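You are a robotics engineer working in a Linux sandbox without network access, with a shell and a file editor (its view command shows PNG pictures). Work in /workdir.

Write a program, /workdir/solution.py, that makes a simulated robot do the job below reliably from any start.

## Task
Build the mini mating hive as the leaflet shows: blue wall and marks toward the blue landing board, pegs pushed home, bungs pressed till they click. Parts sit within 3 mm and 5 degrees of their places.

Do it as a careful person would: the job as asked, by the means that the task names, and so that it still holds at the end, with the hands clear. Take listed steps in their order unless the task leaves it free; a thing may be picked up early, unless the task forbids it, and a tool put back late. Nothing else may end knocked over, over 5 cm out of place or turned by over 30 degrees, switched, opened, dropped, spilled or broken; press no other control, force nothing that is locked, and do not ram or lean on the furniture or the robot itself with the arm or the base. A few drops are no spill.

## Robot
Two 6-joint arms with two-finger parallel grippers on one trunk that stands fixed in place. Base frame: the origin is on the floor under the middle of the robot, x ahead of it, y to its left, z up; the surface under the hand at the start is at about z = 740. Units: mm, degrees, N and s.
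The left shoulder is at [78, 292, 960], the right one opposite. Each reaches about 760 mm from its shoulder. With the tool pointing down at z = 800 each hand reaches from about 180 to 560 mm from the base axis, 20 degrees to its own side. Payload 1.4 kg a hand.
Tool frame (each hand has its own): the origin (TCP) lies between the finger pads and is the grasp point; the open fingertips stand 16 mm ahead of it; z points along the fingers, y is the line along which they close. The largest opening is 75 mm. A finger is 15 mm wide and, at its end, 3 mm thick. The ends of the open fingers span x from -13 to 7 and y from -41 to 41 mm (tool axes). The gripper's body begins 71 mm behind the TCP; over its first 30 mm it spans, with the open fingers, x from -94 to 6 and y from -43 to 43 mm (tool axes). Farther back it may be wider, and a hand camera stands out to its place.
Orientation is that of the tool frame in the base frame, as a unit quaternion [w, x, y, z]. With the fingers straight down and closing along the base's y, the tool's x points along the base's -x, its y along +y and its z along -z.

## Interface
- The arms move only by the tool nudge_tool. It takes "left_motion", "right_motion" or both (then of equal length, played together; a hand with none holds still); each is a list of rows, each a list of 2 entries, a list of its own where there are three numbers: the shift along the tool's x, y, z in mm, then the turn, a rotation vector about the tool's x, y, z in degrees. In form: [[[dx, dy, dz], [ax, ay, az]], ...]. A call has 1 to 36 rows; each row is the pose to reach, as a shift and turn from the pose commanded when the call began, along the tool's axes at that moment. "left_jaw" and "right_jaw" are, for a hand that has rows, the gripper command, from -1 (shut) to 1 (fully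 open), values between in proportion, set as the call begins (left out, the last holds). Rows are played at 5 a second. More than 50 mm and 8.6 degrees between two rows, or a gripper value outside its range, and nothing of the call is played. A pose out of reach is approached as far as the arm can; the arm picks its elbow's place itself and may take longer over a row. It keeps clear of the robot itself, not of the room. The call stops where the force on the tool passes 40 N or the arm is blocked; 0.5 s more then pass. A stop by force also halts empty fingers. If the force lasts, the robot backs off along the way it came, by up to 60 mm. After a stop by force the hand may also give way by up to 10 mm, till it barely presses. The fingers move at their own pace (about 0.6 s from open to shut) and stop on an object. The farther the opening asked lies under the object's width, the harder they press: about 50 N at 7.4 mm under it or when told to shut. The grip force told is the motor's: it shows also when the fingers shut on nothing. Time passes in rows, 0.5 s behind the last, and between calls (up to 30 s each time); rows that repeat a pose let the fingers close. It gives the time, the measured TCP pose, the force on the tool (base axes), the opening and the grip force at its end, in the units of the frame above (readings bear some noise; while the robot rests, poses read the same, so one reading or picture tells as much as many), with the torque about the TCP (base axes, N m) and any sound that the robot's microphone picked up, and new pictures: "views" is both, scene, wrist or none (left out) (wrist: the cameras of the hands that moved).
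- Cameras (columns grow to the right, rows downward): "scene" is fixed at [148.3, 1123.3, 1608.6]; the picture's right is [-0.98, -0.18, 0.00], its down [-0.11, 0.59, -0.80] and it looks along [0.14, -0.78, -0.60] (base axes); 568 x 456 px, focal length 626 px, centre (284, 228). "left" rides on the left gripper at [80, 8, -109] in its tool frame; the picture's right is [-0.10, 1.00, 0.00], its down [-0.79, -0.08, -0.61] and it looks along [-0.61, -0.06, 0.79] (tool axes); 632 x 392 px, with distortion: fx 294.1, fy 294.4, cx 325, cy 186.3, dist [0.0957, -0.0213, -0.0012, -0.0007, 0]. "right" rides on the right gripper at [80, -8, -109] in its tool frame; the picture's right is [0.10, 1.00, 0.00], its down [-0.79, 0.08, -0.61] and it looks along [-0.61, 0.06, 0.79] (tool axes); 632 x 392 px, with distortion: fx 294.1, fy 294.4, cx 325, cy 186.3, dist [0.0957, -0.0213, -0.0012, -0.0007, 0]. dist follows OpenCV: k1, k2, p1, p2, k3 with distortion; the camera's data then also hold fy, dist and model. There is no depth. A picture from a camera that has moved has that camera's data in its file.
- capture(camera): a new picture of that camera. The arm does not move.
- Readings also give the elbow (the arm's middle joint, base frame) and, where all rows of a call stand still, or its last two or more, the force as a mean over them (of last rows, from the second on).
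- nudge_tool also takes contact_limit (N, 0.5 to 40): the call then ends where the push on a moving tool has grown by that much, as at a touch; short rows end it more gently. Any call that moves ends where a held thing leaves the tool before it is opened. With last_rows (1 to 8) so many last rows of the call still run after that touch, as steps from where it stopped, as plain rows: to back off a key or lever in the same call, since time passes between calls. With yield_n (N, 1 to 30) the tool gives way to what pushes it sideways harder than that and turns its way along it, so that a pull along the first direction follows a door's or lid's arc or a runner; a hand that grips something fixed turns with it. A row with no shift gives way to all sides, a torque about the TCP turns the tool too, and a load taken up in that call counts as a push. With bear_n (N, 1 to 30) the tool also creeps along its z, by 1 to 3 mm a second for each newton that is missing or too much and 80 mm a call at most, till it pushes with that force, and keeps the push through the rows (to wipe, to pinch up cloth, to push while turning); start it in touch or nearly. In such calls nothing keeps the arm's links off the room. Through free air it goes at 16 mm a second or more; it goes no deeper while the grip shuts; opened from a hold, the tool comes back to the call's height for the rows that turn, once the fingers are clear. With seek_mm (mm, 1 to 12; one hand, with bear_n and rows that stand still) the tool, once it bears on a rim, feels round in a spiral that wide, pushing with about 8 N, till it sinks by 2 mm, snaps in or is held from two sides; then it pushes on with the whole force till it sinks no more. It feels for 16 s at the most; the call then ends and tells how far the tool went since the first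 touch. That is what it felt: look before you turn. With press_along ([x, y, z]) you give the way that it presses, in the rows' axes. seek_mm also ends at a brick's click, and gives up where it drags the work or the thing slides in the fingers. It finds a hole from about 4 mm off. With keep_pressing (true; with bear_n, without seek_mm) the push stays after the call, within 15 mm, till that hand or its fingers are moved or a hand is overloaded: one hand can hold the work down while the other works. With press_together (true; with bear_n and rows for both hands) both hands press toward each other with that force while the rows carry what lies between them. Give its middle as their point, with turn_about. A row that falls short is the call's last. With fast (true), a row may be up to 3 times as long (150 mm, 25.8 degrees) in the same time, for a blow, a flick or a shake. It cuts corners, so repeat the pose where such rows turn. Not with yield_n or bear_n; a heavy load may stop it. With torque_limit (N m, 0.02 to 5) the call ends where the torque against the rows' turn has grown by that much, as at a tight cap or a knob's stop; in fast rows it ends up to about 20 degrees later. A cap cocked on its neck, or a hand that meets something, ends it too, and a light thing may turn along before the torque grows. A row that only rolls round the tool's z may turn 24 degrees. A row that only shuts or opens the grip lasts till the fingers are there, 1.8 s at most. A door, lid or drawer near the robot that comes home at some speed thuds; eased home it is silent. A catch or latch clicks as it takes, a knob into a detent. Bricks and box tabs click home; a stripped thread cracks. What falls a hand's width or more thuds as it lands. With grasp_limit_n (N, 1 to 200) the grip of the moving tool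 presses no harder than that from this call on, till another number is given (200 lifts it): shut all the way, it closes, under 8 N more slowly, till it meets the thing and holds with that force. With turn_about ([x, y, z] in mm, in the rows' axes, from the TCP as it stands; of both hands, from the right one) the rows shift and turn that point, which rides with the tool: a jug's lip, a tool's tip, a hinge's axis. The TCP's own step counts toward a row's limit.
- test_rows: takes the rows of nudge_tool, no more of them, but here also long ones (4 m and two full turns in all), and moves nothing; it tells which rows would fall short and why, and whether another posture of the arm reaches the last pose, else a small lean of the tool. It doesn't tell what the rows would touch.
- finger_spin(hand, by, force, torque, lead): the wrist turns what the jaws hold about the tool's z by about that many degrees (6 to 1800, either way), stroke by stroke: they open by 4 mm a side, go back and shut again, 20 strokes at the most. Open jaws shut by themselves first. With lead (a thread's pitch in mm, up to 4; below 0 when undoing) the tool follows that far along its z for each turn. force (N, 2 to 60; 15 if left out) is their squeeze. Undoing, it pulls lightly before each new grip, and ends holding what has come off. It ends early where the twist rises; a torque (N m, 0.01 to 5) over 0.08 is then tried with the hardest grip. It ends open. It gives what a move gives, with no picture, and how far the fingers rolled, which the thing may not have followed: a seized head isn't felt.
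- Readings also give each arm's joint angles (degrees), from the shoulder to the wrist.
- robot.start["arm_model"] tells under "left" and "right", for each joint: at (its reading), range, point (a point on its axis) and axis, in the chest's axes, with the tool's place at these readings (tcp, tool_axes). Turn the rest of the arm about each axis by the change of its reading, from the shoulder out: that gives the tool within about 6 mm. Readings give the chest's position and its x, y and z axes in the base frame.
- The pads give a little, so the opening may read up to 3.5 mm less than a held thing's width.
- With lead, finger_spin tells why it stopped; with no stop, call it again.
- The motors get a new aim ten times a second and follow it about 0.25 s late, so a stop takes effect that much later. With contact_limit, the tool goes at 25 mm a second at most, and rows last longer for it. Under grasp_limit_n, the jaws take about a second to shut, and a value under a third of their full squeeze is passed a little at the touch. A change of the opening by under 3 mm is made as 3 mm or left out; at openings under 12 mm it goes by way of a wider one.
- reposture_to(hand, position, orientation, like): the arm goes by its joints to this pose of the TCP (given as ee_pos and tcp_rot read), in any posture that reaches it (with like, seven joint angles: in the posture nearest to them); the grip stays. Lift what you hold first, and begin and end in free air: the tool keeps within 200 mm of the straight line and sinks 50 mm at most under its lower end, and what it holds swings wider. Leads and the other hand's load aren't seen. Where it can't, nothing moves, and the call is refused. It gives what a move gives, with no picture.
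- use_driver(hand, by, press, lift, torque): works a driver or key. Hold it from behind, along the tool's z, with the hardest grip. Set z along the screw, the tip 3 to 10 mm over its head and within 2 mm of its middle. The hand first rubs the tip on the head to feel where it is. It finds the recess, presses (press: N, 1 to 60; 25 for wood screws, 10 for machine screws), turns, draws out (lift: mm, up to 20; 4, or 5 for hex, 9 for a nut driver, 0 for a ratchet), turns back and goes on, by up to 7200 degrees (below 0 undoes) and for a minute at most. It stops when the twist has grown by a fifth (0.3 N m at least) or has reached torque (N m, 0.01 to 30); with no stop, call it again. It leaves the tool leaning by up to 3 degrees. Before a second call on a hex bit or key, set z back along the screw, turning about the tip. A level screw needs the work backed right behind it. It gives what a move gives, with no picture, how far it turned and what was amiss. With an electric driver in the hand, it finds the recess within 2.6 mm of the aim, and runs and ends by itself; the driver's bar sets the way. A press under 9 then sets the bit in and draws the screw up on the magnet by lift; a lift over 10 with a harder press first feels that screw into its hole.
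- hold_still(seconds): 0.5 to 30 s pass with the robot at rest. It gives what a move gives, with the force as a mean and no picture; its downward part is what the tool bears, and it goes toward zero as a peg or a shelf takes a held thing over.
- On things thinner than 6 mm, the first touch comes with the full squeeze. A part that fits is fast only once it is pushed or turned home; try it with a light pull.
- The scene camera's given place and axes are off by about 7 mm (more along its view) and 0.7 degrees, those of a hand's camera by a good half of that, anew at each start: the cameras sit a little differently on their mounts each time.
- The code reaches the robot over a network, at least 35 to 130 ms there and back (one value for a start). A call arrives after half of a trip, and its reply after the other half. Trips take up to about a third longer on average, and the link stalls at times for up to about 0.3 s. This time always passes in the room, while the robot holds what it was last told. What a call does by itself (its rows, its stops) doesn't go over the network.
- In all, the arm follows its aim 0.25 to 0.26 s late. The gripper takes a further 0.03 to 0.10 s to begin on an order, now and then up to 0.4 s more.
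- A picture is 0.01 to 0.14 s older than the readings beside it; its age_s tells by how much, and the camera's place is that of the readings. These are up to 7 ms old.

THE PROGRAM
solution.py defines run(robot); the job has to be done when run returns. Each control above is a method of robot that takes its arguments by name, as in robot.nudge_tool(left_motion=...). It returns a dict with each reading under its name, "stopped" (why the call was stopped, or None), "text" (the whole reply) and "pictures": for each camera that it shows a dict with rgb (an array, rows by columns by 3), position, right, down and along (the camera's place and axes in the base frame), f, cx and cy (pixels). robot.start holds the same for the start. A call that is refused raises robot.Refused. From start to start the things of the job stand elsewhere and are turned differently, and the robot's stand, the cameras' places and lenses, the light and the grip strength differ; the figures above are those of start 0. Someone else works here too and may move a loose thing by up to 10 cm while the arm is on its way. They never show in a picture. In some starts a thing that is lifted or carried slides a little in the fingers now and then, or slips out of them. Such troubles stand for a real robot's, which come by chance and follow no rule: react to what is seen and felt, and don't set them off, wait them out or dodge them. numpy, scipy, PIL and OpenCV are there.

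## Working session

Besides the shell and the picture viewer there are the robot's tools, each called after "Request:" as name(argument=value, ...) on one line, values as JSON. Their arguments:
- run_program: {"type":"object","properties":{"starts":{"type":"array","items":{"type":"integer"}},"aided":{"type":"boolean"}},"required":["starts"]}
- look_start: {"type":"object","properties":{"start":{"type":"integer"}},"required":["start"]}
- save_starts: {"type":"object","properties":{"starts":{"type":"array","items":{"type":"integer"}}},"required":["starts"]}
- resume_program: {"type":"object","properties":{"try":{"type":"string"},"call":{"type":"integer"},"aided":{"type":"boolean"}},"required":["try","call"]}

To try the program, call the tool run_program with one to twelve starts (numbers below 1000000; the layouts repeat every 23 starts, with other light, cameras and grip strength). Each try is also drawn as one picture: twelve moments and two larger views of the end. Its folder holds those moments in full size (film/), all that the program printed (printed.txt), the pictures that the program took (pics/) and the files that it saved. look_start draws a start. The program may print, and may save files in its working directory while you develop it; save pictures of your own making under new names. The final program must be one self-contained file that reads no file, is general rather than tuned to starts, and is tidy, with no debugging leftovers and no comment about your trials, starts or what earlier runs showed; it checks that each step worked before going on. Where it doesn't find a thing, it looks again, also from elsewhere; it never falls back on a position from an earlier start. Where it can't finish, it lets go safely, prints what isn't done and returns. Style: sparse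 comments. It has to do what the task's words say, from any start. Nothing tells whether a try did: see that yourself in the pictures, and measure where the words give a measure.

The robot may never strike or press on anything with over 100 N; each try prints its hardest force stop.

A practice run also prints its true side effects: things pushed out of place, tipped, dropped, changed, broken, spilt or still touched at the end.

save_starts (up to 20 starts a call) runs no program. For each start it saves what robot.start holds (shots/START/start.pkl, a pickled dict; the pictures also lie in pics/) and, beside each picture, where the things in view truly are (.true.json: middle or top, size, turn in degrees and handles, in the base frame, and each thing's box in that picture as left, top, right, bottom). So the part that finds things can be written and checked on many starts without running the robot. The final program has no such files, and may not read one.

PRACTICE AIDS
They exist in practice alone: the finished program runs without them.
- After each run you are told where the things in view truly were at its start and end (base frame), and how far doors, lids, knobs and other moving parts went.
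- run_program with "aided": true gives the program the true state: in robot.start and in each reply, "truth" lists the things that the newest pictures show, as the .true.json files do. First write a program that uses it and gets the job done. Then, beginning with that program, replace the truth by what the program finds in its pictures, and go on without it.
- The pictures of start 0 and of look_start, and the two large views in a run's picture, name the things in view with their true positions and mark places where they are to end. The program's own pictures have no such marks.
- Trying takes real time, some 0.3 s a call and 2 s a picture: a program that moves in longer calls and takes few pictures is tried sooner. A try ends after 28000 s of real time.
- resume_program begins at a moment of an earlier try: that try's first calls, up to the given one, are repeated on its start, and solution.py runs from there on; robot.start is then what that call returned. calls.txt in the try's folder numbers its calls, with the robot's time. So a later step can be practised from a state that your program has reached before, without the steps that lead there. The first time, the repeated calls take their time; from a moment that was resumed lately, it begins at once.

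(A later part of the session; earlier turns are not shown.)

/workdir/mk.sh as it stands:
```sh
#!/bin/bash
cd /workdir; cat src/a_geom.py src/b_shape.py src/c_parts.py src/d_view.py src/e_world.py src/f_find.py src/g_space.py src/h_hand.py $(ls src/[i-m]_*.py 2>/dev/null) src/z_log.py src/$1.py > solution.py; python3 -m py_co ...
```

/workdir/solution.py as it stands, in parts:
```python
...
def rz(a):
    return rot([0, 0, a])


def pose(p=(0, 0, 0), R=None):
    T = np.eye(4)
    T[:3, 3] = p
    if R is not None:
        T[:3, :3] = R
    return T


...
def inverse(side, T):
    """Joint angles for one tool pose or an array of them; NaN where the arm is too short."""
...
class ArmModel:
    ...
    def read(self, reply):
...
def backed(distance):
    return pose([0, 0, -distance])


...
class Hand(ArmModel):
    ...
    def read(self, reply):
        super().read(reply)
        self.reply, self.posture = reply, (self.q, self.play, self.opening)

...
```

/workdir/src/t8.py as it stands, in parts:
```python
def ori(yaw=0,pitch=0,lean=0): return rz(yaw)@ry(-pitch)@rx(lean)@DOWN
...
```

```bash
cd /workdir && cat src/f_find.py src/g_space.py
```

```text
# ---------------------------------------------------------------- finding things by their colours

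# an area of (log(red / green), log(blue / green)) and a range of log(green), in hundredths and relative to the table
TONES = {TABLE: (rect(-9, 9, -9, 9), -50, 25), PLY: (rect(-40, -10, -5, 28), 55, 200), PINE: (rect(-36, -5, -10, 17), 10, 200), PRINT: (rect(-40, -10, 0, 35), 30, 200),
         WHITE: ([(-40, 17), (-22, 4), (-6, 4), (-15, 35), (-40, 35)], -20, 200), STEEL: (rect(-37, -19, 17, 37), -35, 52),
         GLASS: (rect(-37, -19, 15, 33), 0, 50), BLACK: (rect(-37, -7, 6, 37), -200, -35), RACK: (rect(-10, 10, -30, -2), 20, 80),
         BLUE: (rect(-130, -50, 30, 130), -200, 200), GREEN: (rect(-130, -50, -130, -10), -200, 200),
         ORANGE: (rect(20, 48, -130, -45), -200, 200), WAX: (rect(-12, 12, -110, -40), -200, 50),
         YELLOW: ([(-38, -8), (-20, -10), (-8, -35), (18, -55), (20, -130), (-30, -130)], -90, 200),
         RED: ([(22, 21), (22, 45), (130, 45), (130, -30), (80, -20), (55, 10)], -200, 200),
         BRICK: ([(20, 6), (45, 4), (70, -20), (70, -55), (40, -50), (20, -15)], -200, 200)}
rng = np.random.default_rng(0)
DIRECTIONS = np.array([unit([np.cos(2.4 * k + 1), np.sin(2.4 * k + 1), np.tan(np.arcsin(k / 100 - .995))]) for k in range(200)])


@functools.lru_cache(24)
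def tones(view):
    """The three channels, in hundredths and with 128 for the table."""
    r, g, b = cv2.split(np.log(cv2.GaussianBlur(view.rgb, (0, 0), .7).astype(np.float32) + 6))
    tone = np.stack([r - g - .34, b - g + .34, g - 4.48])
    coarse = tone[:, ::6, ::6].reshape(3, -1)
    table = coarse[:, (abs(coarse) < [[.12], [.12], [.45]]).all(0)]
    middle = np.median(table, 1)[:, None, None] if table.shape[1] > 500 else 0
    return np.clip((tone - middle) * 100 + 128.5, 0, 255).astype(np.uint8)


@functools.lru_cache(None)
def tone_tables(colour):
    area, low, high = TONES[colour]
    hues = cv2.fillPoly(np.zeros((256, 256), np.float32), [np.array(area) + 128], 1)
    return cv2.GaussianBlur(hues, (0, 0), 2.5), np.clip(np.minimum(np.arange(256) - 128 - low, high + 128 - np.arange(256)) / 15 + .5, 0, 1).astype(np.float32)


def colour_share(view, colour):
    (red, blue, light), (hues, lights) = tones(view), tone_tables(colour)
    return hues[blue, red] * cv2.LUT(light, lights)


@functools.lru_cache(None)
def confusable(a, b):
    return a == PRINT or a == GREY and b in (WHITE, STEEL, GLASS, BLACK, PRINT) or a in TONES and all((x * y).max() > .6 for x, y in zip(tone_tables(a), tone_tables(b)))


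def probes(items, reach, up, top, most=80):
    """For each colour, pairs of points just inside and just outside the borders of its faces."""
    pairs = {}
    for shape, T in items:
        for loops, normal, colour, lift in shape.faces:
            shows = colour in TONES and up @ T[:3, :3] @ normal > (.5 if colour == RACK else -.5)
            for k, loop in enumerate(loops if shows else []):
                a = shape.vertices[loop]
                along = np.roll(a, -1, 0) - a
                area, length = np.cross(a, along).sum(0) @ normal / 2, norm(along, axis=1)
                if k and abs(area) < 300:
                    continue
                i = rng.choice(len(a), rng.poisson(length.sum() / 3), p=length / length.sum())
                border = a[i] + rng.random((len(i), 1)) * along[i]
                out = np.cross(along[i], normal) / length[i, None] * np.sign(area) * (-1 if k else 1)
                inner, outer = border - out * min(.7 * reach, abs(area) / length.sum()), border + out * reach
                clear = (abs(outer[:, None] - shape.blocks[:, :3]) > shape.blocks[:, 3:] + .5).any(2).all(1) | (lift > 0)
                pairs.setdefault(colour, []).extend(apply(T, np.stack([inner, outer], 1)[clear & (apply(T, inner) @ up < top)]))
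    return {colour: (np.array(p)[rng.permutation(len(p))[:most]], len(p) ** .5) for colour, p in pairs.items() if p}


@functools.lru_cache(None)
def surface_points(shape, count=150):
    """Points spread over the faces of a shape, their normals, and from which directions nothing of it hides them."""
    corners, normals = [], []
    for loops, normal, _, _ in shape.faces:
        loop = shape.vertices[loops[0]]
        corners += [(loop.mean(0), loop[i - 1], loop[i]) for i in range(len(loop))]
        normals += [normal] * len(loop)
    corners = np.array(corners)
    area = np.cumsum(norm(np.cross(corners[:, 1] - corners[:, 0], corners[:, 2] - corners[:, 0]), axis=1))
    k = np.searchsorted(area, (np.arange(count) + .5) / count * area[-1])
    points, normals = (rng.dirichlet([1, 1, 1], count)[..., None] * corners[k]).sum(1), np.array(normals)[k]
    relative = shape.blocks[:, :3] - points[:, None]
    own = (abs(relative + .3 * normals[:, None]) < shape.blocks[:, 3:]).all(2)
    middle, half = relative / DIRECTIONS[:, None, None], shape.blocks[:, 3:] / abs(DIRECTIONS[:, None, None])
    hit = (middle + half).min(3) > np.maximum((middle - half).max(3), .3)
    return points, normals, ~(hit & ~own).any(2)


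def evolve(Ts, judge, centre, radius, free, finest):
    """Improves the best of these poses by trial, keeping unlike ones alive; gives (score, pose), best first."""
    scores = judge(Ts)
    for keep, spread in zip((240, 160, 120, 100, 80, 70, 60, 50, 50, 50), np.geomspace(.25 * radius + 4 * finest, finest, 10)):
        order = np.argsort(-scores)[:4 * keep]
        marks = np.c_[Ts[order, :3, :3].reshape(-1, 9), (Ts[order, :3, :3] @ centre + Ts[order, :3, 3]) / radius]
        rivals = np.tril(cdist(marks, marks) < .8, -1).sum(1)
        Ts = np.repeat(Ts[order[np.argsort(-scores[order] * .85 ** rivals)[:keep]]], 12, 0)
        change = rng.normal(size=(len(Ts), 6)) * free * spread * (np.arange(len(Ts)) % 12 > 0)[:, None] * rng.random((len(Ts), 1))
        R = Rotation.from_rotvec(change[:, 3:] / radius).as_matrix() @ Ts[:, :3, :3]
        Ts[:, :3, 3] += change[:, :3] + (Ts[:, :3, :3] - R) @ centre
        Ts[:, :3, :3] = R
        scores = judge(Ts).reshape(-1, 12)
        Ts, scores = Ts[np.arange(len(scores)) * 12 + scores.argmax(1)], scores.max(1)
    return [(scores[k], Ts[k]) for k in np.argsort(-scores)]


def moved_points(Ts, points):
    return ((Ts[:, :3].reshape(-1, 4).astype(np.float32)) @ np.c_[points, np.ones(len(points))].T.astype(np.float32)).reshape(len(Ts), 3, -1)


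class Finder:
    """Looks for things in a set of views, leaving out what known things hide or explain."""

    def __init__(self, world, views, ignore=()):
        self.sights = []
        for view in views:
            world.recall(view)
            eye = inv(view.arm.camera())
            items = [(t.shape, eye @ t.T) for t in world.in_view(view.arm, view) if t not in ignore]
            depth, face = view.render(items)
            free = 1 / np.maximum(cv2.dilate(np.where(view.valid & ~view.behind_hand, depth, 1), np.ones((3, 3))), 1e-4)
            self.sights.append((view, eye, free, face.astype(np.int16), [f[2] for shape, _ in items for f in shape.faces]))

    def evidence(self, sight, colour):
        """For each pixel: how well it shows the colour, and up to what distance that tells something."""
        view, _, free, face, colours = sight
        known = {c: confusable(c, colour) for c in set(colours)}
        unclear = cv2.dilate(np.array([known[c] for c in colours] + [0], np.uint8)[face], np.ones((5, 5)))
        return cv2.merge([colour_share(view, colour), np.where(unclear, -1, free).astype(np.float32)])

    def volume(self, colour, low, size, step):
        """How consistently each cell of a box shows the colour."""
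        nx, ny, nz = size.tolist()
        total, weight = np.full((nz, ny, nx), .03, np.float32), np.full((nz, ny, nx), .4, np.float32)
        for sight in self.sights:
            view, eye, image = sight[0], sight[1], self.evidence(sight, colour)
            K = np.array([[view.f, 0, view.c[0]], [0, view.f, view.c[1]], [0, 0, 1]])
            across = (np.arange(nx) * eye[2, 0] + np.arange(ny)[:, None] * eye[2, 1]).astype(np.float32) * step
            for k in range(nz):
                corner = apply(eye, low + k * step * UP)
                share, free = cv2.split(cv2.warpPerspective(image, K @ np.c_[eye[:3, :2] * step, corner], (nx, ny),
                                                            flags=cv2.WARP_INVERSE_MAP | cv2.INTER_NEAREST))
                distance = across + np.float32(corner[2] + step / 2)
                w = ((distance < free) & (distance > 50)) * (1e5 / (distance * distance + 3e4))
                total[k] += w * share
                weight[k] += w
        return np.pad(total / weight, 1)

    def search(self, items, low, high, rest=None, step=4., avoid=(), turn=180):
        """Likely poses in a box. With rest they are that pose, turned and shifted over the table."""
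        up, free = (0 * UP, np.ones(6)) if rest is None else (rest[2, :3], np.array([1, 1, 0, 0, 0, 1]))
        pairs, volumes, starts = probes(items, step, up, high[2] - TABLE_Z + 1), {}, []
        for colour, (points, _) in pairs.items():
            top = high[2] if rest is None else min(apply(rest, points)[..., 2].max() + step, high[2])
            volume = volumes[colour] = self.volume(colour, low, np.ceil((np.r_[high[:2], max(top, low[2])] - low) / step).astype(int) + 1, step)
            for place in avoid:
                volume[tuple(slice(max(i - 5, 0), max(i + 8, 0)) for i in ((place - low) / step).astype(int)[::-1])] *= .1
            for point in points[:12, 0]:
                layer = 0 if rest is None else int(np.clip((apply(rest, point)[2] - low[2]) / step + 1.5, 1, len(volume) - 2))
                part, n = volume if rest is None else volume[layer:layer + 1], 700 // len(pairs)
                cells = np.flatnonzero(part >= .3 * part.max())
                chance = part.ravel()[cells].astype(float) ** 3
                places = low + step * (np.transpose(np.unravel_index(rng.choice(cells, n, p=chance / chance.sum()), part.shape))[:, ::-1] - 1)
                Ts = np.tile(np.eye(4) if rest is None else rest, (n, 1, 1))
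                turns = Rotation.random(n, rng) if rest is None else Rotation.from_rotvec(rng.uniform(-turn, turn, (n, 1)) * RAD * UP)
                Ts[:, :3, :3] = turns.as_matrix() @ Ts[:, :3, :3]
                Ts[:, :3, 3] += (places - Ts[:, :3, :3] @ point - Ts[:, :3, 3]) * free[:3]
                starts.append(Ts)

        def judge(Ts):
            total, to_cells = 0, pose(1.5 - low / step, np.eye(3) / step) @ Ts
            for colour, (points, weight) in pairs.items():
                x, y, z = np.moveaxis(moved_points(to_cells, points.reshape(-1, 3)).astype(np.int32), 1, 0)
                values = volumes[colour].ravel()[np.ravel_multi_index((z, y, x), volumes[colour].shape, mode="clip")]
                total = total + weight * (values[:, ::2].mean(1) - (.6 if rest is not None else .8) * values[:, 1::2].mean(1))
            return total / sum(weight for _, weight in pairs.values())

        Ts, points = np.concatenate(starts), np.vstack([p[:, 0] for p, _ in pairs.values()])
        return evolve(Ts, judge, points.mean(0), norm(points.std(0)), free, step / 4)

    def orient(self, shape, place):
        """Likely poses of a part of one colour near a place, by how well outline and shading fit the views."""
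        points, normals, bare = surface_points(shape)
        centre, colour, merits, used = points.mean(0), shape.faces[0][2], [], []
        cloud = place + rng.normal(size=(60, 3)) * shape.radius / 3
        for view, eye, free, *_ in self.sights:
            around = apply(eye, cloud)
            limit = cv2.remap(free, *view.pixels(around)[None].astype(np.float32).transpose(2, 0, 1), cv2.INTER_NEAREST)[0]
            merits.append(np.mean((limit > around[:, 2] - shape.radius) & (around[:, 2] > 50)) ** 2 / norm(around.mean(0)))
        for k in np.argsort(merits)[::-1][:np.count_nonzero(merits)][:7]:
            view, eye = self.sights[k][:2]
            share, free = cv2.split(self.evidence(self.sights[k], colour))
            lit = np.clip((tones(view)[0].astype(np.float32) + tones(view)[2] - 281) / 30, -1, 1)
            used.append((view, eye, cv2.merge([2 * share - .9, .5 * share * lit, free])))

        def judge(Ts):
            total, upward = np.zeros(len(Ts)), np.clip((Ts[:, 2, :3] @ normals.T - .45) / .35, -1, 1).astype(np.float32)
            for view, eye, image in used:
                seen = eye @ Ts
                x, y, z = np.moveaxis(moved_points(seen, points), 1, 0)
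                toward = inv(seen)[:, :3, 3] - centre
                toward /= norm(toward, axis=1)[:, None]
                facing = np.maximum(toward @ normals.T, 0).astype(np.float32) * bare[(toward @ DIRECTIONS.T).argmax(1)]
                scale = np.float32(view.f) / np.maximum(z, 20)
                fits, lit, free = cv2.split(cv2.remap(image, x * scale + np.float32(view.c[0]), y * scale + np.float32(view.c[1]), cv2.INTER_LINEAR))
                total += (facing * (fits + lit * upward) * (z < free + 3)).mean(1)
            sunk = np.maximum(TABLE_Z - 1 - moved_points(Ts, points)[:, 2].min(1), 0)
            return total * 4 / max(len(used), 1) - .04 * sunk

        Ts = np.tile(np.eye(4), (2400, 1, 1))
        square = Rotation.from_rotvec(rng.uniform(-3.2, 3.2, (1200, 1)) * UP) * Rotation.create_group("O")[rng.integers(24, size=1200)]
        Ts[:, :3, :3] = np.r_[Rotation.random(1200, rng).as_matrix(), square.as_matrix()]
        Ts[:, :3, 3] = place - Ts[:, :3, :3] @ centre + rng.normal(size=(len(Ts), 3)) * shape.radius / 12
        return evolve(Ts, judge, centre, norm(points.std(0)), np.ones(6), .5)


    def table_outline(self):
        low, step = np.array([0, -900, TABLE_Z]), 8.
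        shown = self.volume(TABLE, low, np.array([140, 225, 1]), step)[1, 1:-1, 1:-1] > .45
        cells = cv2.findNonZero(cv2.dilate(cv2.erode(shown.astype(np.uint8), np.ones((5, 5))), np.ones((7, 7))))
        return cv2.approxPolyDP(cv2.convexHull(cells), 1, True)[:, 0] * step + low[:2]


LYING, LOOSE = np.array([1, 1, 0, 0, 0, .6]), np.array([1, 1, 1, 2, 2, 2])
ON_TABLE = pose([0, 0, TABLE_Z])


def best_views(world, centre, views):
    ranked = []
    for view in views:
        world.recall(view)
        x, y, z = apply(inv(view.arm.camera()), centre)
        ranked.append(max(z, 1) * (1 + (x / z) ** 4 + 8 * (y / z) ** 4 + 4 * (y > 0) * (1 - min(abs(x / z), .8))) + 1e6 * (z < 40))
    return [views[k] for k in np.argsort(ranked)]


def agreement(world, bodies, views):
    """Fits these bodies to the views; gives the share of their edges that was found."""
    scores = []
    for view in views:
        world.recall(view)
        scores += world.observe(view.arm, view, bodies, .3).values()
    return sum(share * n for share, n in scores) / (sum(n for _, n in scores) + 5)


def distinct(found, shape, most):
    kept = []
    for score, T in found:
        points = apply(T, shape.vertices[::max(len(shape.vertices) // 24, 1)])
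        if score > .6 * found[0][0] and len(kept) < most and all(
                norm(points[:, None] - apply(other, shape.vertices), axis=2).min(1).max() > 4 + .05 * shape.radius for _, other in kept):
            kept.append((score, T))
    return kept


def trials(world, group, found, views, spread):
    """Tries poses of a group [(body, pose in the group)] against the edges; gives (merit, share of edges, state) for each."""
    results, before, first = [], world.snapshot(), group[0][0]
    for score, T in found:
        first.reset(T, spread)
        for body, place in group[1:]:
            body.reset(T @ place, [1, 1, .2, .5, .2, .5], first)
        share = agreement(world, [body for body, _ in group], best_views(world, apply(T, first.shape.centre), views)[:5])
        results.append((share + min(score, 1) / 2, share, world.snapshot()))
        world.restore(before)
    return results


def locate(world, body, views, low, high, usual=None, contents=(), likely=()):
    """Finds a part: at the likely poses, else resting in the usual way, else in any pose. Gives the share of its edges found."""
    group, shape, tried = [(body, np.eye(4)), *contents], body.shape, []
    items = [(b.shape, T) for b, T in group]
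    results = trials(world, group, [(1, T) for T in likely], views, LOOSE * 1.2)
    finder = Finder(world, views, [b for b, _ in group])
    for rest in ([] if usual is None else [usual]) * 2 + [None] * 3 * body.loose:
        if max((share for _, share, _ in results), default=0) > .62:
            break
        found = finder.search(items, low, high, rest, avoid=tried)
        if rest is None:
            tried.append(apply(found[0][1], shape.weight_centre))
        if rest is None and shape.radius < 60:
            found = finder.orient(shape, apply(found[0][1], surface_points(shape)[0].mean(0)))
        found = distinct(found, shape, 7 if shape.radius < 60 else 3)
        if rest is not None and len(shape.turns) == 1 and found:
            found.append((found[0][0], found[0][1] @ pose(shape.centre) @ pose(R=rz(180)) @ pose(-shape.centre)))
        results += trials(world, group, found, views, LOOSE * 1.5 if rest is None else LYING * 4)
    _, share, state = max(results, key=lambda result: result[0], default=(0, 0, world.snapshot()))
    world.restore(state)
    return share

# ---------------------------------------------------------------- room to move (boxes: their poses and half sizes)

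MM_PER_DEGREE = np.array([8, 8, 7, 4, 3.5, 2.5])
LINK_BLOCKS = {1: extent(-42, 42, -45, 45, -40, 300), 2: extent(-42, 245, -42, 42, -38, 95), 3: extent(-75, 75, -42, 42, -110, 40)}
HAND_BLOCKS = np.array([extent(-97, 9, -47, 47, -104, -64), extent(-82, -6, -38, 38, -170, -104),
                        extent(-6, 62, -24, 24, -160, -104), extent(58, 104, -28, 28, -142, -90)])


def finger_blocks():
    z, back, _, outer = np.array(FINGER[::-1]).T
    cuts = [16, 11, 4, -8, -18, -28, -38, -70]
    return np.array([extent(np.interp(low, z, back), 6.5, 0, np.interp(low, z, outer), low, high) for high, low in zip(cuts, cuts[1:])])


FINGER_BLOCKS = finger_blocks()


def placed(T, blocks):
    boxes = np.repeat(T[..., None, :, :], blocks.shape[-2], -3)
    boxes[..., :3, 3] += (T[..., None, :3, :3] @ blocks[..., :3, None])[..., 0]
    return boxes, np.broadcast_to(blocks[..., 3:], boxes.shape[:-2] + (3,))


def joined(boxes):
    return np.concatenate([T for T, _ in boxes], -3), np.concatenate([half for _, half in boxes], -2)


def hand_boxes(T, opening):
    finger = FINGER_BLOCKS + np.asarray(opening)[..., None, None] * [0, .5, 0, 0, 0, 0]
    return joined([placed(T, finger), placed(T, finger * [1, -1, 1, 1, 1, 1]), placed(T, HAND_BLOCKS)])


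def arm_boxes(arm, q, opening, load=None):
    """Boxes of an arm at these motor angles; load is (shape, its pose in the tool)."""
    frames = [arm.base() @ frame for frame in links(arm.side, arm.true_angles(q, 0))]
    boxes = [hand_boxes(frames[6], opening)] + [placed(frames[k], block[None]) for k, block in LINK_BLOCKS.items()]
    return joined(boxes + ([placed(frames[6] @ load[1], load[0].blocks)] if load else []))


def separation(A, a, B, b):
    """The widest gap between pairs of boxes along any separating axis; negative where they overlap."""
    M = inv(A) @ B
    R, Q, t, i, j = M[:, :3, :3], abs(M[:, :3, :3]), M[:, :3, 3:], [1, 2, 0], [2, 0, 1]
    a, b = a[:, :, None], b[:, None, :]
    faces_a = abs(t) - a - (Q * b).sum(2, keepdims=True)
    faces_b = abs((t * R).sum(1, keepdims=True)) - b - (Q * a).sum(1, keepdims=True)
    edges = abs(t[:, j] * R[:, i] - t[:, i] * R[:, j]) - a[:, i] * Q[:, j] - a[:, j] * Q[:, i] - b[:, :, i] * Q[:, :, j] - b[:, :, j] * Q[:, :, i]
    edges = np.where(Q < .999, edges / np.sqrt(np.maximum(1 - Q * Q, 1e-3)), -1e3)
    return np.maximum(np.maximum(faces_a, faces_b), edges).max((1, 2), initial=-1e3)


def clearance(movers, obstacles, reach=30.):
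    """For each row of moving boxes the least gap to the obstacles, up to the reach."""
    (A, a), (B, b), result = movers, obstacles, np.full(len(movers[0]), float(reach))
    span = (abs(B[:, :3, :3]) @ b[..., None])[..., 0] + reach
    for first in range(0, len(A), 200):
        T, half = A[first:first + 200].reshape(-1, 4, 4), a[first:first + 200].reshape(-1, 3)
        size = (abs(T[:, :3, :3]) @ half[..., None])[..., 0]
        low, high = T[:, :3, 3] - size, T[:, :3, 3] + size
        near = np.flatnonzero(((B[:, :3, 3] + span > low.min(0)) & (B[:, :3, 3] - span < high.max(0))).all(1))
        touching = True
        for k in range(3):
            touching = touching & (B[near, k, 3] + span[near, k] > low[:, k, None]) & (B[near, k, 3] - span[near, k] < high[:, k, None])
        i, j = np.nonzero(touching)
        np.minimum.at(result, first + i // A.shape[1], separation(T[i], half[i], B[near[j]], b[near[j]]))
    return result


def strain(q):
    """How awkward a posture is; infinite where the arm cannot hold it."""
    spare = np.minimum(q - np.maximum(Q_MIN, [-120, -45, 26, -90, 20, -120]), np.minimum(Q_MAX, [120, 120, 170, 90, 160, 120]) - q)
    cost = (np.maximum(1 - spare / [20, 20, 25, 8, 25, 15], 0) ** 2).sum(-1) + (abs(q[..., 4] - 90) / 70) ** 2
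    return np.where((spare > .5).all(-1), cost, np.inf)


def find_path(start, goal, room, margin=22.):
    """Postures from start to goal between which straight moves keep clear; room gives the clearance of postures."""
    ends = np.array([start, goal])
    cramped = np.minimum(room(ends), margin)

    def free(q):
        ramps = .8 * cramped - 1 + .2 * cdist(q * MM_PER_DEGREE, ends * MM_PER_DEGREE)
        return room(q) >= np.minimum(ramps.min(1), margin)

    def passable(a, b):
        q = np.linspace(a, b, int(norm((a - b) * MM_PER_DEGREE) / 14) + 3)[1:-1]
        return free(q[len(q) // 6::len(q) // 3 + 1]).all() and free(q).all()

    if passable(start, goal):
        return ends
    for count in (150, 400):
        along, size = np.clip(rng.uniform(-.4, 1.4, (count, 1)), 0, 1), rng.uniform(.15, count / 130, (count, 1))
        nodes = start + along * (goal - start) + (rng.normal(size=(count, 6)) * [12, 14, 14, 18, 12, 18] + [0, -9, -5, 0, 0, 0]) * size
        nodes = nodes[strain(nodes) < 3]
        nodes = np.vstack([ends, nodes[free(nodes)]])
        lengths, proven = cdist(nodes * MM_PER_DEGREE, nodes * MM_PER_DEGREE) ** 1.15 + 150, set()
        for _ in range(count):
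            previous, path = dijkstra(lengths, indices=0, return_predecessors=True)[1], [1]
            if previous[1] < 0:
                break
            while path[0]:
                path.insert(0, previous[path[0]])
            for a, b in zip(path, path[1:]):
                if (a, b) not in proven and not passable(nodes[a], nodes[b]):
                    lengths[a, b] = lengths[b, a] = 0
                    break
                proven.add((a, b))
            else:
                return nodes[path]
    return None


# ---------------------------------------------------------------- grasps

PAD = np.array([(x, 0, z) for z in np.arange(15, -14, -2.) for x in np.arange(5.5, -26, -2) if x > -5.8 - .75 * (16 - z)])
FINGER_PLAY, HOVER = 9., 55.


def backed(distance):
    return pose([0, 0, -distance])


@functools.lru_cache(None)
def grasps_of(shape):
    """Tool poses in the part's frame, with the width they pinch and a cost for how badly they hold."""
    poses, widths, costs = [], [], []
    for (axis, block), angle, flip in itertools.product(shape.grips, range(0, 360, 15), (1, -1)):
        centre, half, y = block[:3], block[3:], np.eye(3)[axis] * flip
        z = rot(np.eye(3)[axis] * angle) @ np.eye(3)[axis - 1]
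        x = np.cross(y, z)
        across = abs(x) @ half
        for offset in np.linspace(-across, across, 2 * int(np.clip(across / 3.5, 2, 7)) + 1)[1:-1]:
            line = centre + offset * x + np.arange(-150, 150.)[:, None] * z
            inside = line[(abs(line - centre) <= half + .01).all(1)]
            for depth in [d for d in (4, 8, 12, 17, 25) if d < len(inside) + 6 and (d > 4 or len(inside) < 8 or half[axis] > 8)]:
                T = pose(inside[0] + (depth - 16) * z, np.c_[x, y, z])
                touch = apply(T, PAD)
                touch = touch[(abs(touch - centre) <= half + .01).all(1)]
                if len(touch) >= 7:
                    lever = norm(touch.mean(0) - shape.weight_centre)
                    poses.append(T)
                    widths.append(2 * half[axis])
                    costs.append(14 / len(touch) + 2 / norm(touch.std(0)) + (lever / 70) ** 2 + .15 * (angle % 90 > 0))
    poses, widths, costs = np.array(poses), np.array(widths), np.array(costs)
    room = np.min([clearance(hand_boxes(poses @ backed(d), widths + FINGER_PLAY), placed(np.eye(4), shape.blocks), 3) for d in (0, 15, 35)], 0)
    keep = (room > 1.2) & (costs < 5)
    return poses[keep], widths[keep], costs[keep]


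def reach_costs(hand, Ts, out, poses):
    """For each pose of a part and each grasp: the strain of holding it there, of backing off, and of moving the part by out."""
    tools = Ts[:, None] @ poses
    costs = np.full(tools.shape[:2], np.inf)
    chosen = tools[..., 2, 2] < .5
    costs[chosen] = strain(hand.angles_for(tools[chosen]))
    chosen = np.isfinite(costs)
    costs[chosen] += (strain(hand.angles_for(tools[chosen] @ backed(HOVER))) + strain(hand.angles_for(pose(out) @ tools[chosen]))) / 3
    return costs


def crowding(hand, tools, widths, out, obstacles):
    """A cost for how little room the hand has at these poses and on its ways to them."""
    room = np.full(len(tools), 8.)
    for ahead, back, extra in ((0, 0, 0), (0, 18, 1), (0, HOVER, 6), (.4, 0, 1), (1, 0, 3)):
        alive = np.flatnonzero(room > .8)
        q = hand.angles_for(pose(ahead * np.asarray(out)) @ tools[alive] @ backed(back))
        room[alive] = np.minimum(room[alive], clearance(arm_boxes(hand, q, widths[alive] + FINGER_PLAY), obstacles, 8 + extra) - extra)
    return np.where(room > .8, 3 / np.maximum(room, .8) - .375, np.inf)


def hold_costs(hand, Ts, out, poses, widths, obstacles, extra=0):
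    """For each grasp the least cost over these alternative poses of the part, and which pose has it."""
    costs = reach_costs(hand, Ts, out, poses) + np.reshape(extra, (-1, 1))
    i, j = np.nonzero(np.isfinite(costs))
    costs[i, j] += crowding(hand, Ts[i] @ poses[j], widths[j], out, obstacles)
    return costs.min(0), costs.argmin(0)
```

```bash
cd /workdir && cat src/h_hand.py src/z_log.py src/t8.py src/t7.py det.py g6.py
```

```text
# ---------------------------------------------------------------- moving a hand

class Trouble(Exception):
    """A step did not go as planned."""


class Hand(ArmModel):
    """Joint friction is met by leading the command on long moves and by shaking it slightly on fine ones."""
    USUAL_SAG = np.array([0, -.2, -.25, 0, 0, 0])
    SHAKE = np.array([1, 1, -1, 1, 1, 1])

    def __init__(self, world, name, robot):
        super().__init__(world, name)
        self.robot, self.load, self.sag, self.adrift, self.jaw, self.view = robot, None, self.USUAL_SAG, False, 75., None
        world.arms.append(self)
        self.read(robot.start)

    def read(self, reply):
        super().read(reply)
        self.reply, self.posture = reply, (self.q, self.play, self.opening)

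    def take_in(self, reply):
        for hand in self.world.arms:
            hand.read(reply)
        if self.name in reply["pictures"]:
            self.view = View(reply["pictures"][self.name], self, [hand.posture for hand in self.world.arms])

    def friction(self, q):
        return np.array([.5, .0036 * norm(links(self.side, q)[4][:2, 3] - self.origin[:2, 3]), 1.1, .7, .8, .8])

    def nudge(self, rows, opening=None, look=False, **options):
        if opening is not None:
            self.jaw = options[self.name + "_jaw"] = float(np.clip(opening / 37.5 - 1, -1, 1))
        options[self.name + "_motion"] = [[row[:3].tolist(), row[3:].tolist()] for row in rows]
        self.take_in(self.robot.nudge_tool(**options, **({"views": "wrist"} if look else {})))
        return self.reply["stopped"]

    def send(self, commands, opening=None, look=False):
        commands = np.clip(commands, Q_MIN - 1.5, Q_MAX + 1.5)
        if not np.isfinite(commands).all():
            raise Trouble("a pose is out of reach")
        for first in range(0, len(commands), 36):
            part, start = commands[first:first + 36], inv(forward(self.side, self.command))
            self.command = part[-1]
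            stopped = self.nudge([untwist(start @ T) for T in forward(self.side, part)], None if first else opening,
                                 look and first + 36 >= len(commands), fast=True)
            if stopped:
                self.lose_track()
                raise Trouble(f"the {self.name} arm stopped: {stopped}")

    def lose_track(self):
        self.command, self.adrift = self.q, True

    def regain_track(self):
        """Makes the command known again; only in free air."""
        if self.adrift:
            self.command, self.adrift, name = self.q, False, self.name
            self.take_in(self.robot.reposture_to(hand=name, position=list(self.reply[name + "_ee_pos"]),
                                                 orientation=list(self.reply[name + "_tcp_rot"]), like=list(self.reply[name + "_joint angles"])))

    def follow(self, path, opening=None, look=False):
        commands = []
        for a, b in zip(path, path[1:]):
            shift, turn = gap(forward(self.side, a), forward(self.side, b))
            count = int(max(shift / 36, turn / 8, abs(b - a).max() / 7)) + 3
            lead = self.friction(b) * np.tanh(b - a) + self.sag
            commands += [a + (b - a) * (1 - np.cos(np.pi * k / count)) / 2 + lead for k in range(1, count + 1)]
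        self.send(commands + commands[-1:] * (1 + look), opening, look)

    def shake_along(self, Ts, opening=None, look=False, free=True):
        """Goes through these tool poses and settles at the last."""
        q = self.angles_for(np.array([*Ts] + [Ts[-1]] * 7))
        size = np.r_[[2.1] * (len(Ts) + 2), 1.9, 1.6, 1.1, 0, 0] * (-1) ** np.arange(len(q))
        self.send(q + self.sag + size[:, None] * self.friction(q[-1]) * self.SHAKE, opening, look)
        if free:
            self.sag = np.clip(self.sag + .6 * (q[-1] - self.q), -1.2, 1.2)

    def glide(self, T, opening=None, look=False, free=True, pace=9.):
        shift, turn = gap(self.T, T)
        count = int(max(shift / pace, turn / 3)) + 1
        self.shake_along([blend(self.T, T, (k + 1) / count) for k in range(count)], opening, look, free)

    def set_jaw(self, opening, **options):
        self.nudge([np.zeros(6)] * 3, opening, **options)

    def relax(self):
        self.send([self.q] * 2)

    def feel(self, way, force, width=None):
        """Pushes along a way; with a width it first feels round for an opening."""
        options = dict(bear_n=force, press_along=(self.T[:3, :3].T @ way).tolist(), **({"seek_mm": width} if width else {}))
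        stopped = self.nudge([np.zeros(6)] * (2 if width else 12), **options)
        self.lose_track()
        return stopped

    def look(self):
        self.nudge([np.zeros(6)], look=True)
        return self.view

import pickle, time


class Logged:
    def __init__(self, robot):
        self.robot, self.n, self.file, self.start = robot, 0, open("log.pk", "wb"), robot.start
        self.note("start", {}, robot.start)

    def note(self, name, kw, o):
        o = dict(o)
        o["pictures"] = {k: {a: b for a, b in p.items() if a != "rgb"} for k, p in o.get("pictures", {}).items()}
        o.update(n=self.n, call=name, kw=kw)
        pickle.dump(o, self.file)
        self.file.flush()

    def __getattr__(self, name):
        f = getattr(self.robot, name)
        if name == "Refused":
            return f

        def call(*a, **kw):
            o = f(*a, **kw)
            self.n += 1
            self.note(name, kw, o)
            return o
        return call
def ori(yaw=0,pitch=0,lean=0): return rz(yaw)@ry(-pitch)@rx(lean)@DOWN
def run(robot):
    robot=Logged(robot);W=World();L,R=Hand(W,'left',robot),Hand(W,'right',robot)
    def go(h,T,**k): h.follow([h.q,inverse(h.side,T)],**k)
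    def probe(h,Tg,name,ob,opening):
        C=forward(h.side,h.command);Ts=[blend(C,Tg,k/36) for k in range(1,37)];rows=[untwist(inv(C)@T) for T in Ts]
        o=robot.test_rows(**{h.name+'_motion':[[r[:3].tolist(),r[3:].tolist()] for r in rows]})
        cl=clearance(hand_boxes(np.array(Ts),opening),ob,99)
        print(name,o['text'][:330],'\n   cl',np.round(cl[2::3]).tolist(),flush=True)
    for name,Rl,Rr,op in(('facing crossed',ori(-60,75)@rz(30),ori(60,75)@rz(60),30),('facing same',ori(-70,75),ori(70,75),20),('v90',ori(-90,45)@rz(-0),ori(90,45)@rz(-90),20),('v90 same',ori(-90,45),ori(90,45),10)):
        P=np.array([400,0,960.]);Tl,Tr=pose(P,Rl),pose(P,Rr)
        try:
            go(L,Tl@backed(120),opening=op);go(R,Tr@backed(110),opening=op);go(L,Tl);L.glide(Tl)
            ob=hand_boxes(forward(1,L.q),op);print(name,L.q.round(),R.q.round())
            probe(R,Tr@backed(2),name,ob,op)
            for d in(60,45,35,25,18,12,6):
                try:R.glide(Tr@backed(d))
                except Trouble as e:print(d,e,R.reply['text'][:200]);break
                print(d,'cl',clearance(hand_boxes(forward(-1,R.q)[None],op),ob,99).round(1),np.round(untwist(inv(Tr@backed(d))@R.T),1),flush=True)
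            robot.capture(camera='scene')
        except Trouble as e:print(name,e)
        R.regain_track();L.regain_track();R.follow([R.q,inverse(-1,Tr@backed(120))]);go(L,Tl@backed(120));go(R,pose([330,-250,1000],ori()));go(L,pose([330,250,1000],ori()))
    plate=placed(np.eye(4),extent(-160,163,-440,440,790,857)[None])
    for yaw,z in((0,930),(0,800),(90,800),(-90,790)):
        go(L,pose([330,250,1000],ori(yaw)));C=forward(1,L.command)
        rows=[untwist(inv(C)@pose([330-6*k,250,z],ori(yaw))) for k in range(30)]
        o=robot.test_rows(left_motion=[[r[:3].tolist(),r[3:].tolist()] for r in rows]);print(yaw,z,o['text'][:330],np.round(clearance(hand_boxes(np.array([C@twist(r) for r in rows]),10),plate,99))[::2].tolist())
def ori(yaw=0,pitch=0,lean=0): return rz(yaw)@ry(-pitch)@rx(lean)@DOWN
SURVEY=[(380,120,0),(460,120,90),(260,-60,30),(260,240,30),(260,360,-30),(420,480,-60),(460,480,-90),(460,360,-60),(500,240,-120)]
def run(robot):
    robot=Logged(robot);W=World();AA=[ArmModel(W,'left'),ArmModel(W,'right')];o=robot.start
    for A in AA:A.read(o);A.c=A.q.copy()
    def go(A,T,**kw):
        g=inverse(A.side,T);n=int(max(np.abs(g-A.c).max()/11,gap(T,forward(A.side,A.c))[0]/50))+3
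        c=[A.c+(g-A.c)*(1-np.cos(np.pi*min(k,n)/n))/2 for k in range(1,n+2)]
        C=forward(A.side,A.c);rows=[untwist(inv(C)@forward(A.side,x)) for x in c];kw[A.name+'_motion']=[[r[:3].tolist(),r[3:].tolist()] for r in rows];A.c=g
        o=robot.nudge_tool(fast=True,**kw)
        if o['stopped']:print(o['text'])
        for B in AA:B.read(o)
    park=lambda A:pose([230,560*A.side,1010],ori(55*A.side))
    go(AA[1],park(AA[1]))
    for A in AA:
        for x,y,yaw in SURVEY:go(A,pose([x,y*A.side,965],ori(yaw*A.side)),views='wrist')
        go(A,park(A))
    robot.capture(camera='scene')
exec(open('dev3.py').read())
def detect(st,verbose=True):
    W,V=survey(st);I=np.eye(4);B={};rep=[]
    for n,s in SHAPES().items():B[n]=Body(W,n,s,loose=not('rack' in n or n in('leaflet','room','floor')))
    B['room'].reset(I,np.zeros(6))
    F=B['floor'];t0=time.time()
    for cand in ((2,3,4),(13,11)):
        for i in cand:
            v=V[i];before=W.snapshot();found=distinct(Finder(W,[v],[F]).search([(F.shape,I)],np.array([150,-300,755.]),(800,500,755),ON_TABLE@pose(R=rz(-90)),8.,turn=60),F.shape,3);s=0
            for _,T in found:
                if not F.known:F.reset(T,np.array(LYING)*[99,99,0,0,0,30])
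                W.constrain(adjoint(inv(F.T))@(F.jacobian()-v.arm.jacobian(True)),untwist(inv(F.T)@T),[7,7,40,9,9,3])
                s=W.observe(v.arm,v)[F][0]
                if s>.7:break
                rep.append(f'FLOORFAIL{i}:{s:.2f}');W.restore(before)
            if s>.7:break
    for i in (2,3,4,13,11,5,14):W.recall(V[i]);W.observe(V[i].arm,V[i])
    outline=Finder(W,V).table_outline();B['room'].shape=room_shape(outline);W.outline=outline
    LOW,HIGH=np.r_[np.maximum(outline.min(0)-30,(100,-650)),741.],np.r_[np.minimum(outline.max(0),(860,720)),875.]
    again=[]
    def stage(n,usual,last=False,**k):
        t=time.time();sh=locate(W,B[n],V,LOW,HIGH,usual,**k);rep.append(f'{n[0]}{n[-1]} {sh*100:.0f}'+('*' if sh<.55 else ''))
        if sh<.55 and not last:again.append((n,(usual,True)))
    def allviews():
        for v in V:W.recall(v);W.observe(v.arm,v,[b for b in W.bodies if b.name not in('leaflet','room')])
    stage('wall_rack',ON_TABLE,contents=[(B[n],pose([0,33.2*k,10])) for k,n in enumerate(('blue','green','orange','long0','long1'))])
    stage('frame_rack',ON_TABLE,contents=[(B[f'frame{k}'],pose([0,38*k,10])) for k in range(4)])
    stage('lid',ON_TABLE);stage('cover',ON_TABLE)
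    allviews()
    Lf=B['leaflet'];found=Finder(W,V).search([(Lf.shape,I)],np.array([F.T[0,3]+60,LOW[1],725]),np.array([1000,HIGH[1],830]),ON_TABLE@pose(R=rz(-90)@rx(-33)),8.,turn=25)
    _,sh,state=max(trials(W,[(Lf,I)],distinct(found,Lf.shape,4),V,LYING*3),key=lambda r:r[0]);W.restore(state);rep.append('lt %.2f %.2f'%(found[0][0],sh)+str(np.round(apply(inv(F.T),Lf.T[:3,3])[:2]))+str(round(heading(Lf.T[:3,0]))))
    HIGH[2]-=30
    for n in('cup','ladder','screen','small_rack'):stage(n,ON_TABLE)
    for n,y in(('yellow',-20),('white',26)):stage(n,None,likely=[B['small_rack'].T@pose([0,y,10],rz(a)) for a in(0,180)])
    for n in('bung0','bung1','peg0','peg1'):stage(n,None)
    for n,k in again:stage(n,*k)
    allviews()
    for v in V:W.recall(v);v.C=v.arm.camera();v.own=[(v.arm.shape,inv(v.arm.mount()))]
    if verbose:print(st,round(time.time()-t0),' '.join(rep),flush=True)
    return W,V,B
def ortho(W,V,B,x0=150,x1=760,y0=-520,y1=620,s=.9,z=750):
    X,Y=np.meshgrid(np.arange(x1,x0,-1/s),np.arange(y1,y0,-1/s),indexing='ij');P=np.stack([X,Y,X*0+z],-1);best=np.full(X.shape,-9.);im=np.zeros(X.shape+(3,),np.uint8);who=np.full(X.shape,-1);ov=[]
    for i,v in enumerate(V):
        Q=apply(inv(v.C),P);uv=v.pixels(Q).astype(np.float32);ok=(cv2.dilate((v.render(v.own)[1]>=0).astype(np.uint8),np.ones((9,9)))==0)&v.valid&~v.behind_hand
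        d=v.C[:3,3]-P;n=norm(d,axis=2);sc=np.where((cv2.remap(ok.astype(np.uint8),uv[...,0],uv[...,1],0)>0)&(Q[...,2]>10)&(P[...,0]+d[...,0]*107/d[...,2]>165),d[...,2]/n-n/1500,-9)
        o=br(v.rgb).copy();o=cv2.resize(o,None,fx=2,fy=2);it=[(b.shape,inv(v.C)@b.T) for b in B.values() if b.known and b.name!='room' and v.may_show(b.shape,inv(v.C)@b.T)]
        for e in v.edges(it+v.own,range(len(it)),v.C[2,:3],2.):
            for p in e.uv:cv2.circle(o,(int(p[0]*2+1),int(p[1]*2+1)),1,(0,255,0),-1)
        m=sc>best;im[m]=cv2.remap(o,uv[...,0]*2+.5,uv[...,1]*2+.5,cv2.INTER_LINEAR)[m];best[m]=sc[m]
    return im
def save(st,W,V,B): pickle.dump(([v.C for v in V],{k:b.T for k,b in B.items()},[a.errors for a in W.arms]),open(f'v/det{st}.pkl','wb'))
if __name__=='__main__':
    for st in map(int,sys.argv[1:]):
        W,V,B=detect(st);save(st,W,V,B);cv2.imwrite(f'v/o{st}.png',label(ortho(W,V,B),st)[:,:,::-1])
exec(open('dev3.py').read())
S=SHAPES()
for a,b in(('long1','long0'),('frame1','frame0'),('frame2','frame0'),('frame3','frame0'),('bung1','bung0'),('peg1','peg0')):S[a]=S[b]
G=dict(screen=(pose([-24,0,10]),25),long0=(pose([0,-60,1]),35),long1=(pose([0,60,1]),35),blue=(pose([-102.5,0,15],rz(-90)),120),green=(pose([102.5,0,15],rz(90)),120),orange=(pose([54.5,0,15],rz(90)),120),
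 cup=(pose([78.5,0,10],rz(90)),125),ladder=(pose([78.5,0,12],rz(90)),120),**{f'frame{k}':(pose([x,0,38],rz(90)),95) for k,x in enumerate(NOTCHES)},
 yellow=(pose([-107,0,15],rz(-90)),70),white=(pose([107,0,15],rz(90)),70),cover=(pose([0,0,115]),45),lid=(pose([0,0,118]),45),peg0=(pose([-105,0,123]),10),peg1=(pose([105,0,123],rz(180)),10),bung0=(pose([-58,0,138]),35),bung1=(pose([74,30,138]),35))
if __name__=='__main__':
  t=time.time();print({n:len(grasps_of(S[n])[0]) for n in G},time.time()-t)
  for st in map(int,sys.argv[1:]):
    W,V,T=load(st);rep=[];t=time.time()
    for n,(g,out) in G.items():
        P,w,c=grasps_of(S[n]);ob=joined([placed(T[k],S[k].blocks) for k in S if k!=n]);r=''
        goal=T['floor']@g;goals=goal@S[n].turns
        if n=='orange':goals=np.array([goal,goal@pose(R=rz(180))])
        if n in('yellow','white'):goals=np.array([pose([0,0,z])@goal for z in(0,14,28)])
        best=[]
        for h in W.arms:
            a=hold_costs(h,T[n]@S[n].turns,[0,0,60 if S[n].radius>62 else 35],P,w,ob)[0];b=hold_costs(h,goals,[0,0,out],P,w,ob)[0];best.append(((a+b+c).min(),(a+c).min(),(b+c).min()))
        best=np.array(best);k=best[:,0].argmin()
        rep.append(f'{n[0]}{n[-1]}:'+('LR'[k]+f'{best[k,0]:.0f}' if np.isfinite(best[k,0]) else '**'+''.join('LR'[j] for j in range(2) if np.isfinite(best[j,1]))+'>'+''.join('LR'[j] for j in range(2) if np.isfinite(best[j,2]))))
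        T[n]=goal
    print(st,round(time.time()-t),' '.join(rep),flush=True)
```

```bash
cd /workdir && cat dev2.py dev3.py | head -80; sed -i "s/ori(90,45)@rz(-90),20/ori(90,45)@rz(90),20/" src/t8.py && ./mk.sh t8 && python3 - <<'E'
exec(open('/workdir/solution.py').read())
for name,Rl,Rr,op in(('facing crossed',ori(-60,75)@rz(30),ori(60,75)@rz(60),30),('facing same',ori(-70,75),ori(70,75),20),('v90',ori(-90,45)@rz(-0),ori(90,45)@rz(90),20),('v90 same',ori(-90,45),ori(90,45),10)):
    P=np.array([400,0,960.]);Tl,Tr=pose(P,Rl),pose(P,Rr)
    for d in (0,120):
        print(name,d,inverse(1,Tl@backed(d)).round(),inverse(-1,Tr@backed(d)).round())
E
```

```text
import sys,pickle,json,inspect,time,os
os.environ['OPENBLAS_NUM_THREADS']='1'
for f in ('a_geom','b_shape','c_parts','d_view','e_world','f_find','g_space','h_hand'):exec(compile(open(f'src/{f}.py').read(),f,'exec'))
np.set_printoptions(precision=2,suppress=True,linewidth=200)
_L={}
def log(run):
    if run not in _L:_L[run]=pickle.load(open(f'runs/{run}/log.pkl','rb'))
    return _L[run]
def start(s): return pickle.load(open(f'shots/{s}/start.pkl','rb'))
def truth(start):
    T={}
    for t in json.load(open(f'shots/{start%23}/pics/000_scene.true.json'))['things']:T.setdefault(t['name'],[]).append(t)
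    return T
def defaults(f): return {k:v.default for k,v in inspect.signature(f).parameters.items()}
def overlay(v,items,scale=2,col=(0,255,0),up=None):
    im=cv2.resize(v.rgb,None,fx=scale,fy=scale,interpolation=cv2.INTER_CUBIC)
    for s in v.edges(items,range(len(items)),v.camera[2,:3],3. if scale<2.5 else 2.):
        for p in s.uv: cv2.circle(im,tuple(np.round(((p+.5)*scale-.5)*16).astype(int)),8,col,-1,cv2.LINE_AA,4)
    return im
def rectify(v,T,axis,h,a0,a1,b0,b1,s=4):
    A,B=np.meshgrid(np.arange(a0*s,a1*s+1)/s,np.arange(b1*s,b0*s-1,-1)/s);P=np.stack([A,B,A*0+h],-1)[...,AXIS_ORDER[axis]]
    uv=v.pixels(apply(T,P)).astype(np.float32);return cv2.remap(v.rgb,uv[...,0],uv[...,1],cv2.INTER_CUBIC)
def br(im,g=.7): return (255*(im/255)**g).astype(np.uint8)
exec('def grid'+open('dev.py').read().split('def grid')[1].split('PLY=')[0].replace('rgb=False','rgb=True'))
def R4(v,T,axis,h,a0,a1,b0,b1,s=4,st=10): return grid(br(rectify(v,T,axis,h,a0,a1,b0,b1,s)),a0,a1,b0,b1,s,st)
def shapefit(build,obs,fixed=(),Rs=(4,3,2,2),psig=3.,p0=None,verbose=True):
    """obs: dict(v, T=cam<-model, sig=pose prior, cam=[other items], g=group sharing one model pose shift)"""
    p0=dict(p0 or defaults(build));p=dict(p0);keys=[k for k in p if k not in fixed and isinstance(p[k],(int,float))];n=len(keys)
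    gs={}
    for ob in obs: ob.setdefault('g',id(ob));gs.setdefault(ob['g'],len(gs));ob['x']=np.zeros(6);ob.setdefault('T0',ob['T'])
    N=n+6*len(gs);Y=np.zeros(N);pr=np.r_[[psig]*n,np.zeros(N-n)]
    for ob in obs:k=n+6*gs[ob['g']];pr[k:k+6]=ob.get('gsig',(3,3,3,2,2,2));ob['k']=k
    for R in Rs:
        sh=build(**p);dV=np.stack([(build(**{**p,k:p[k]+.01}).vertices-sh.vertices)/.01 for k in keys]+[sh.vertices*0],-1)[...,:n];data=[]
        for ob in obs:
            v=ob['v'];k=ob['k'];T=ob['T']=ob['T0']@twist(Y[k:k+6]+ob['x']);e=v.edges([(sh,T)]+ob.get('cam',[]),[0],v.camera[2,:3],3.)[0]
            if len(e)<8:continue
            J=v.jacobian(e,T);E=sh.edges[e.index];t=e.share[:,None,None];K=np.zeros((len(e),N));K[:,:n]=np.einsum('ni,nik->nk',J[:,:3],dV[E[:,0]]*(1-t)+dV[E[:,1]]*t);K[:,k:k+6]=J
            data.append([ob,v.scan(e,R),J,K,np.zeros(6)])
        y=np.zeros(N)
        for s in (R*.7,R*.5,R*.35,R*.35):
            H=np.diag(1/pr**2);b=-Y/pr**2;back=[]
            for ob,sc,J,K,x in data:
                Pi=np.diag(1/np.square(ob.get('sig',(.5,.5,.5,.15,.15,.15))));ex=J@x+K@y;d,w=nearest_steps(sc,ex,max(s,1));r=d-ex;c=max(s*.5,.4);ww=w/(c*c+r*r)/5
                A=np.linalg.inv(J.T*ww@J+Pi);B=J.T*ww@K;e=J.T@(ww*d)-Pi@ob['x'];H+=K.T*ww@K-B.T@A@B;b+=K.T@(ww*d)-B.T@A@e;back.append((A,B,e));ob['inl']=((abs(r)<.8)&(w>0)).mean()
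            y=np.linalg.solve(H,b)
            for D,(A,B,e) in zip(data,back):D[4]=A@(e-B@y)
        for D in data:D[0]['x']=D[0]['x']+D[4]
        Y+=y
        for i,k in enumerate(keys):p[k]=p0[k]+Y[i]
    for ob in obs:ob['T']=ob['T0']@twist(Y[ob['k']:ob['k']+6]+ob['x'])
    sd=np.sqrt(np.diag(np.linalg.inv(H)))
    if verbose:print(' '.join(f'{k}={p[k]:.2f}'+(f'(±{s:.1f})' if s>.15 else '') for k,s in zip(keys,sd)));print('inl',np.percentile([ob['inl'] for ob in obs if 'inl' in ob],[0,25,50,75,100]),len(data))
    return p
def flat(t,z=740): return pose([*t['centre'][:2],z],rz(t['yaw']))
def replay(run,st,add=None,verbose=False,passes=1):
    """calibrates on the floor; returns world and (index, arm, view, camera pose) for each picture"""
    W=World();W.arms+=[ArmModel(W,'left'),ArmModel(W,'right')];s=start(st);A={a.name:a for a in W.arms}
    for a in W.arms:a.read(s)
    for a in W.arms:W.find_fingers(a,View(s['pictures'][a.name]))
    Body(W,'floor',floor_shape(),flat(truth(st)['hive floor'][0])@pose([12.5,0,0]),[.3,.3,.01,.01,.01,.3])
    if add:add(W)
    for p in range(passes):
      out={}
      for i,o in enumerate(log(run)):
        for a in W.arms:a.read(o)
        for h,pic in o['pictures'].items():
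            if h=='scene':continue
            v=View(pic);c0=A[h].camera();t=time.time();r=W.observe(A[h],v);v.C=A[h].camera();v.arm=A[h];v.own=[(A[h].shape,inv(A[h].mount()))];v.tools={a.name:a.T for a in W.arms};out[i if h==o.get('hand',h) else (i,h)]=v
            if verbose:print(i,h[0],untwist(inv(c0)@v.C),{b.name:(round(float(x[0]),2),x[1]) for b,x in r.items()},round(time.time()-t,2))
    return W,out
def obs_for(V,T,idx=None,others=(),g=None,gsig=(2,2,.5,.7,.7,1.5),**k):
    return [dict(v=v,T=inv(v.C)@T,cam=v.own+[(s,inv(v.C)@X) for s,X in others],g=g,gsig=gsig,**k) for i,v in V.items() if idx is None or i in idx]
def ovl(obs,shape,n=6,r=None,cols=3,size=500):
    ims=[]
    for ob in sorted([o for o in obs if 'inl' in o],key=lambda o:apply(o['T'],shape.centre)[2])[:n]:
        v=ob['v'];uv=v.pixels(apply(ob['T'],shape.vertices));lo=np.maximum(uv.min(0)-8,0).astype(int);hi=np.minimum(uv.max(0)+8,(v.w,v.h)).astype(int);s=size/max(hi-lo)
        im=br(cv2.resize(v.rgb[lo[1]:hi[1],lo[0]:hi[0]],None,fx=s,fy=s,interpolation=cv2.INTER_CUBIC))
        for p in v.edges([(shape,ob['T'])]+ob['cam'],[0],v.camera[2,:3],2.)[0].uv: cv2.circle(im,tuple(np.round(((p-lo+.5)*s-.5)*16).astype(int)),12,(0,255,0),-1,cv2.LINE_AA,4)
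        ims.append(im)
facing crossed 0 [ 36.   5. 139. -38.  67. -36.] [ 26.  12. 135. -39.  58.  50.]
facing crossed 120 [ 23. -26. 154. -19.  55. -41.] [ 11. -13. 149. -24.  43.  43.]
facing same 0 [ 29.   8. 132. -31.  51. -13.] [ 29.   8. 132. -31.  51. -13.]
facing same 120 [ 12. -13. 142. -12.  35. -23.] [ 12. -13. 142. -12.  35. -23.]
v90 0 [ 32.  21.  90.  41.  53. -48.] [25. 29. 85. 43. 50. 34.]
v90 120 [ 21.  16.  77.  68.  49. -62.] [14. 24. 72. 70. 47. 20.]
v90 same 0 [ 32.  21.  90.  41.  53. -48.] [ 32.  21.  90.  41.  53. -48.]
v90 same 120 [ 21.  16.  77.  68.  49. -62.] [ 21.  16.  77.  68.  49. -62.]
```

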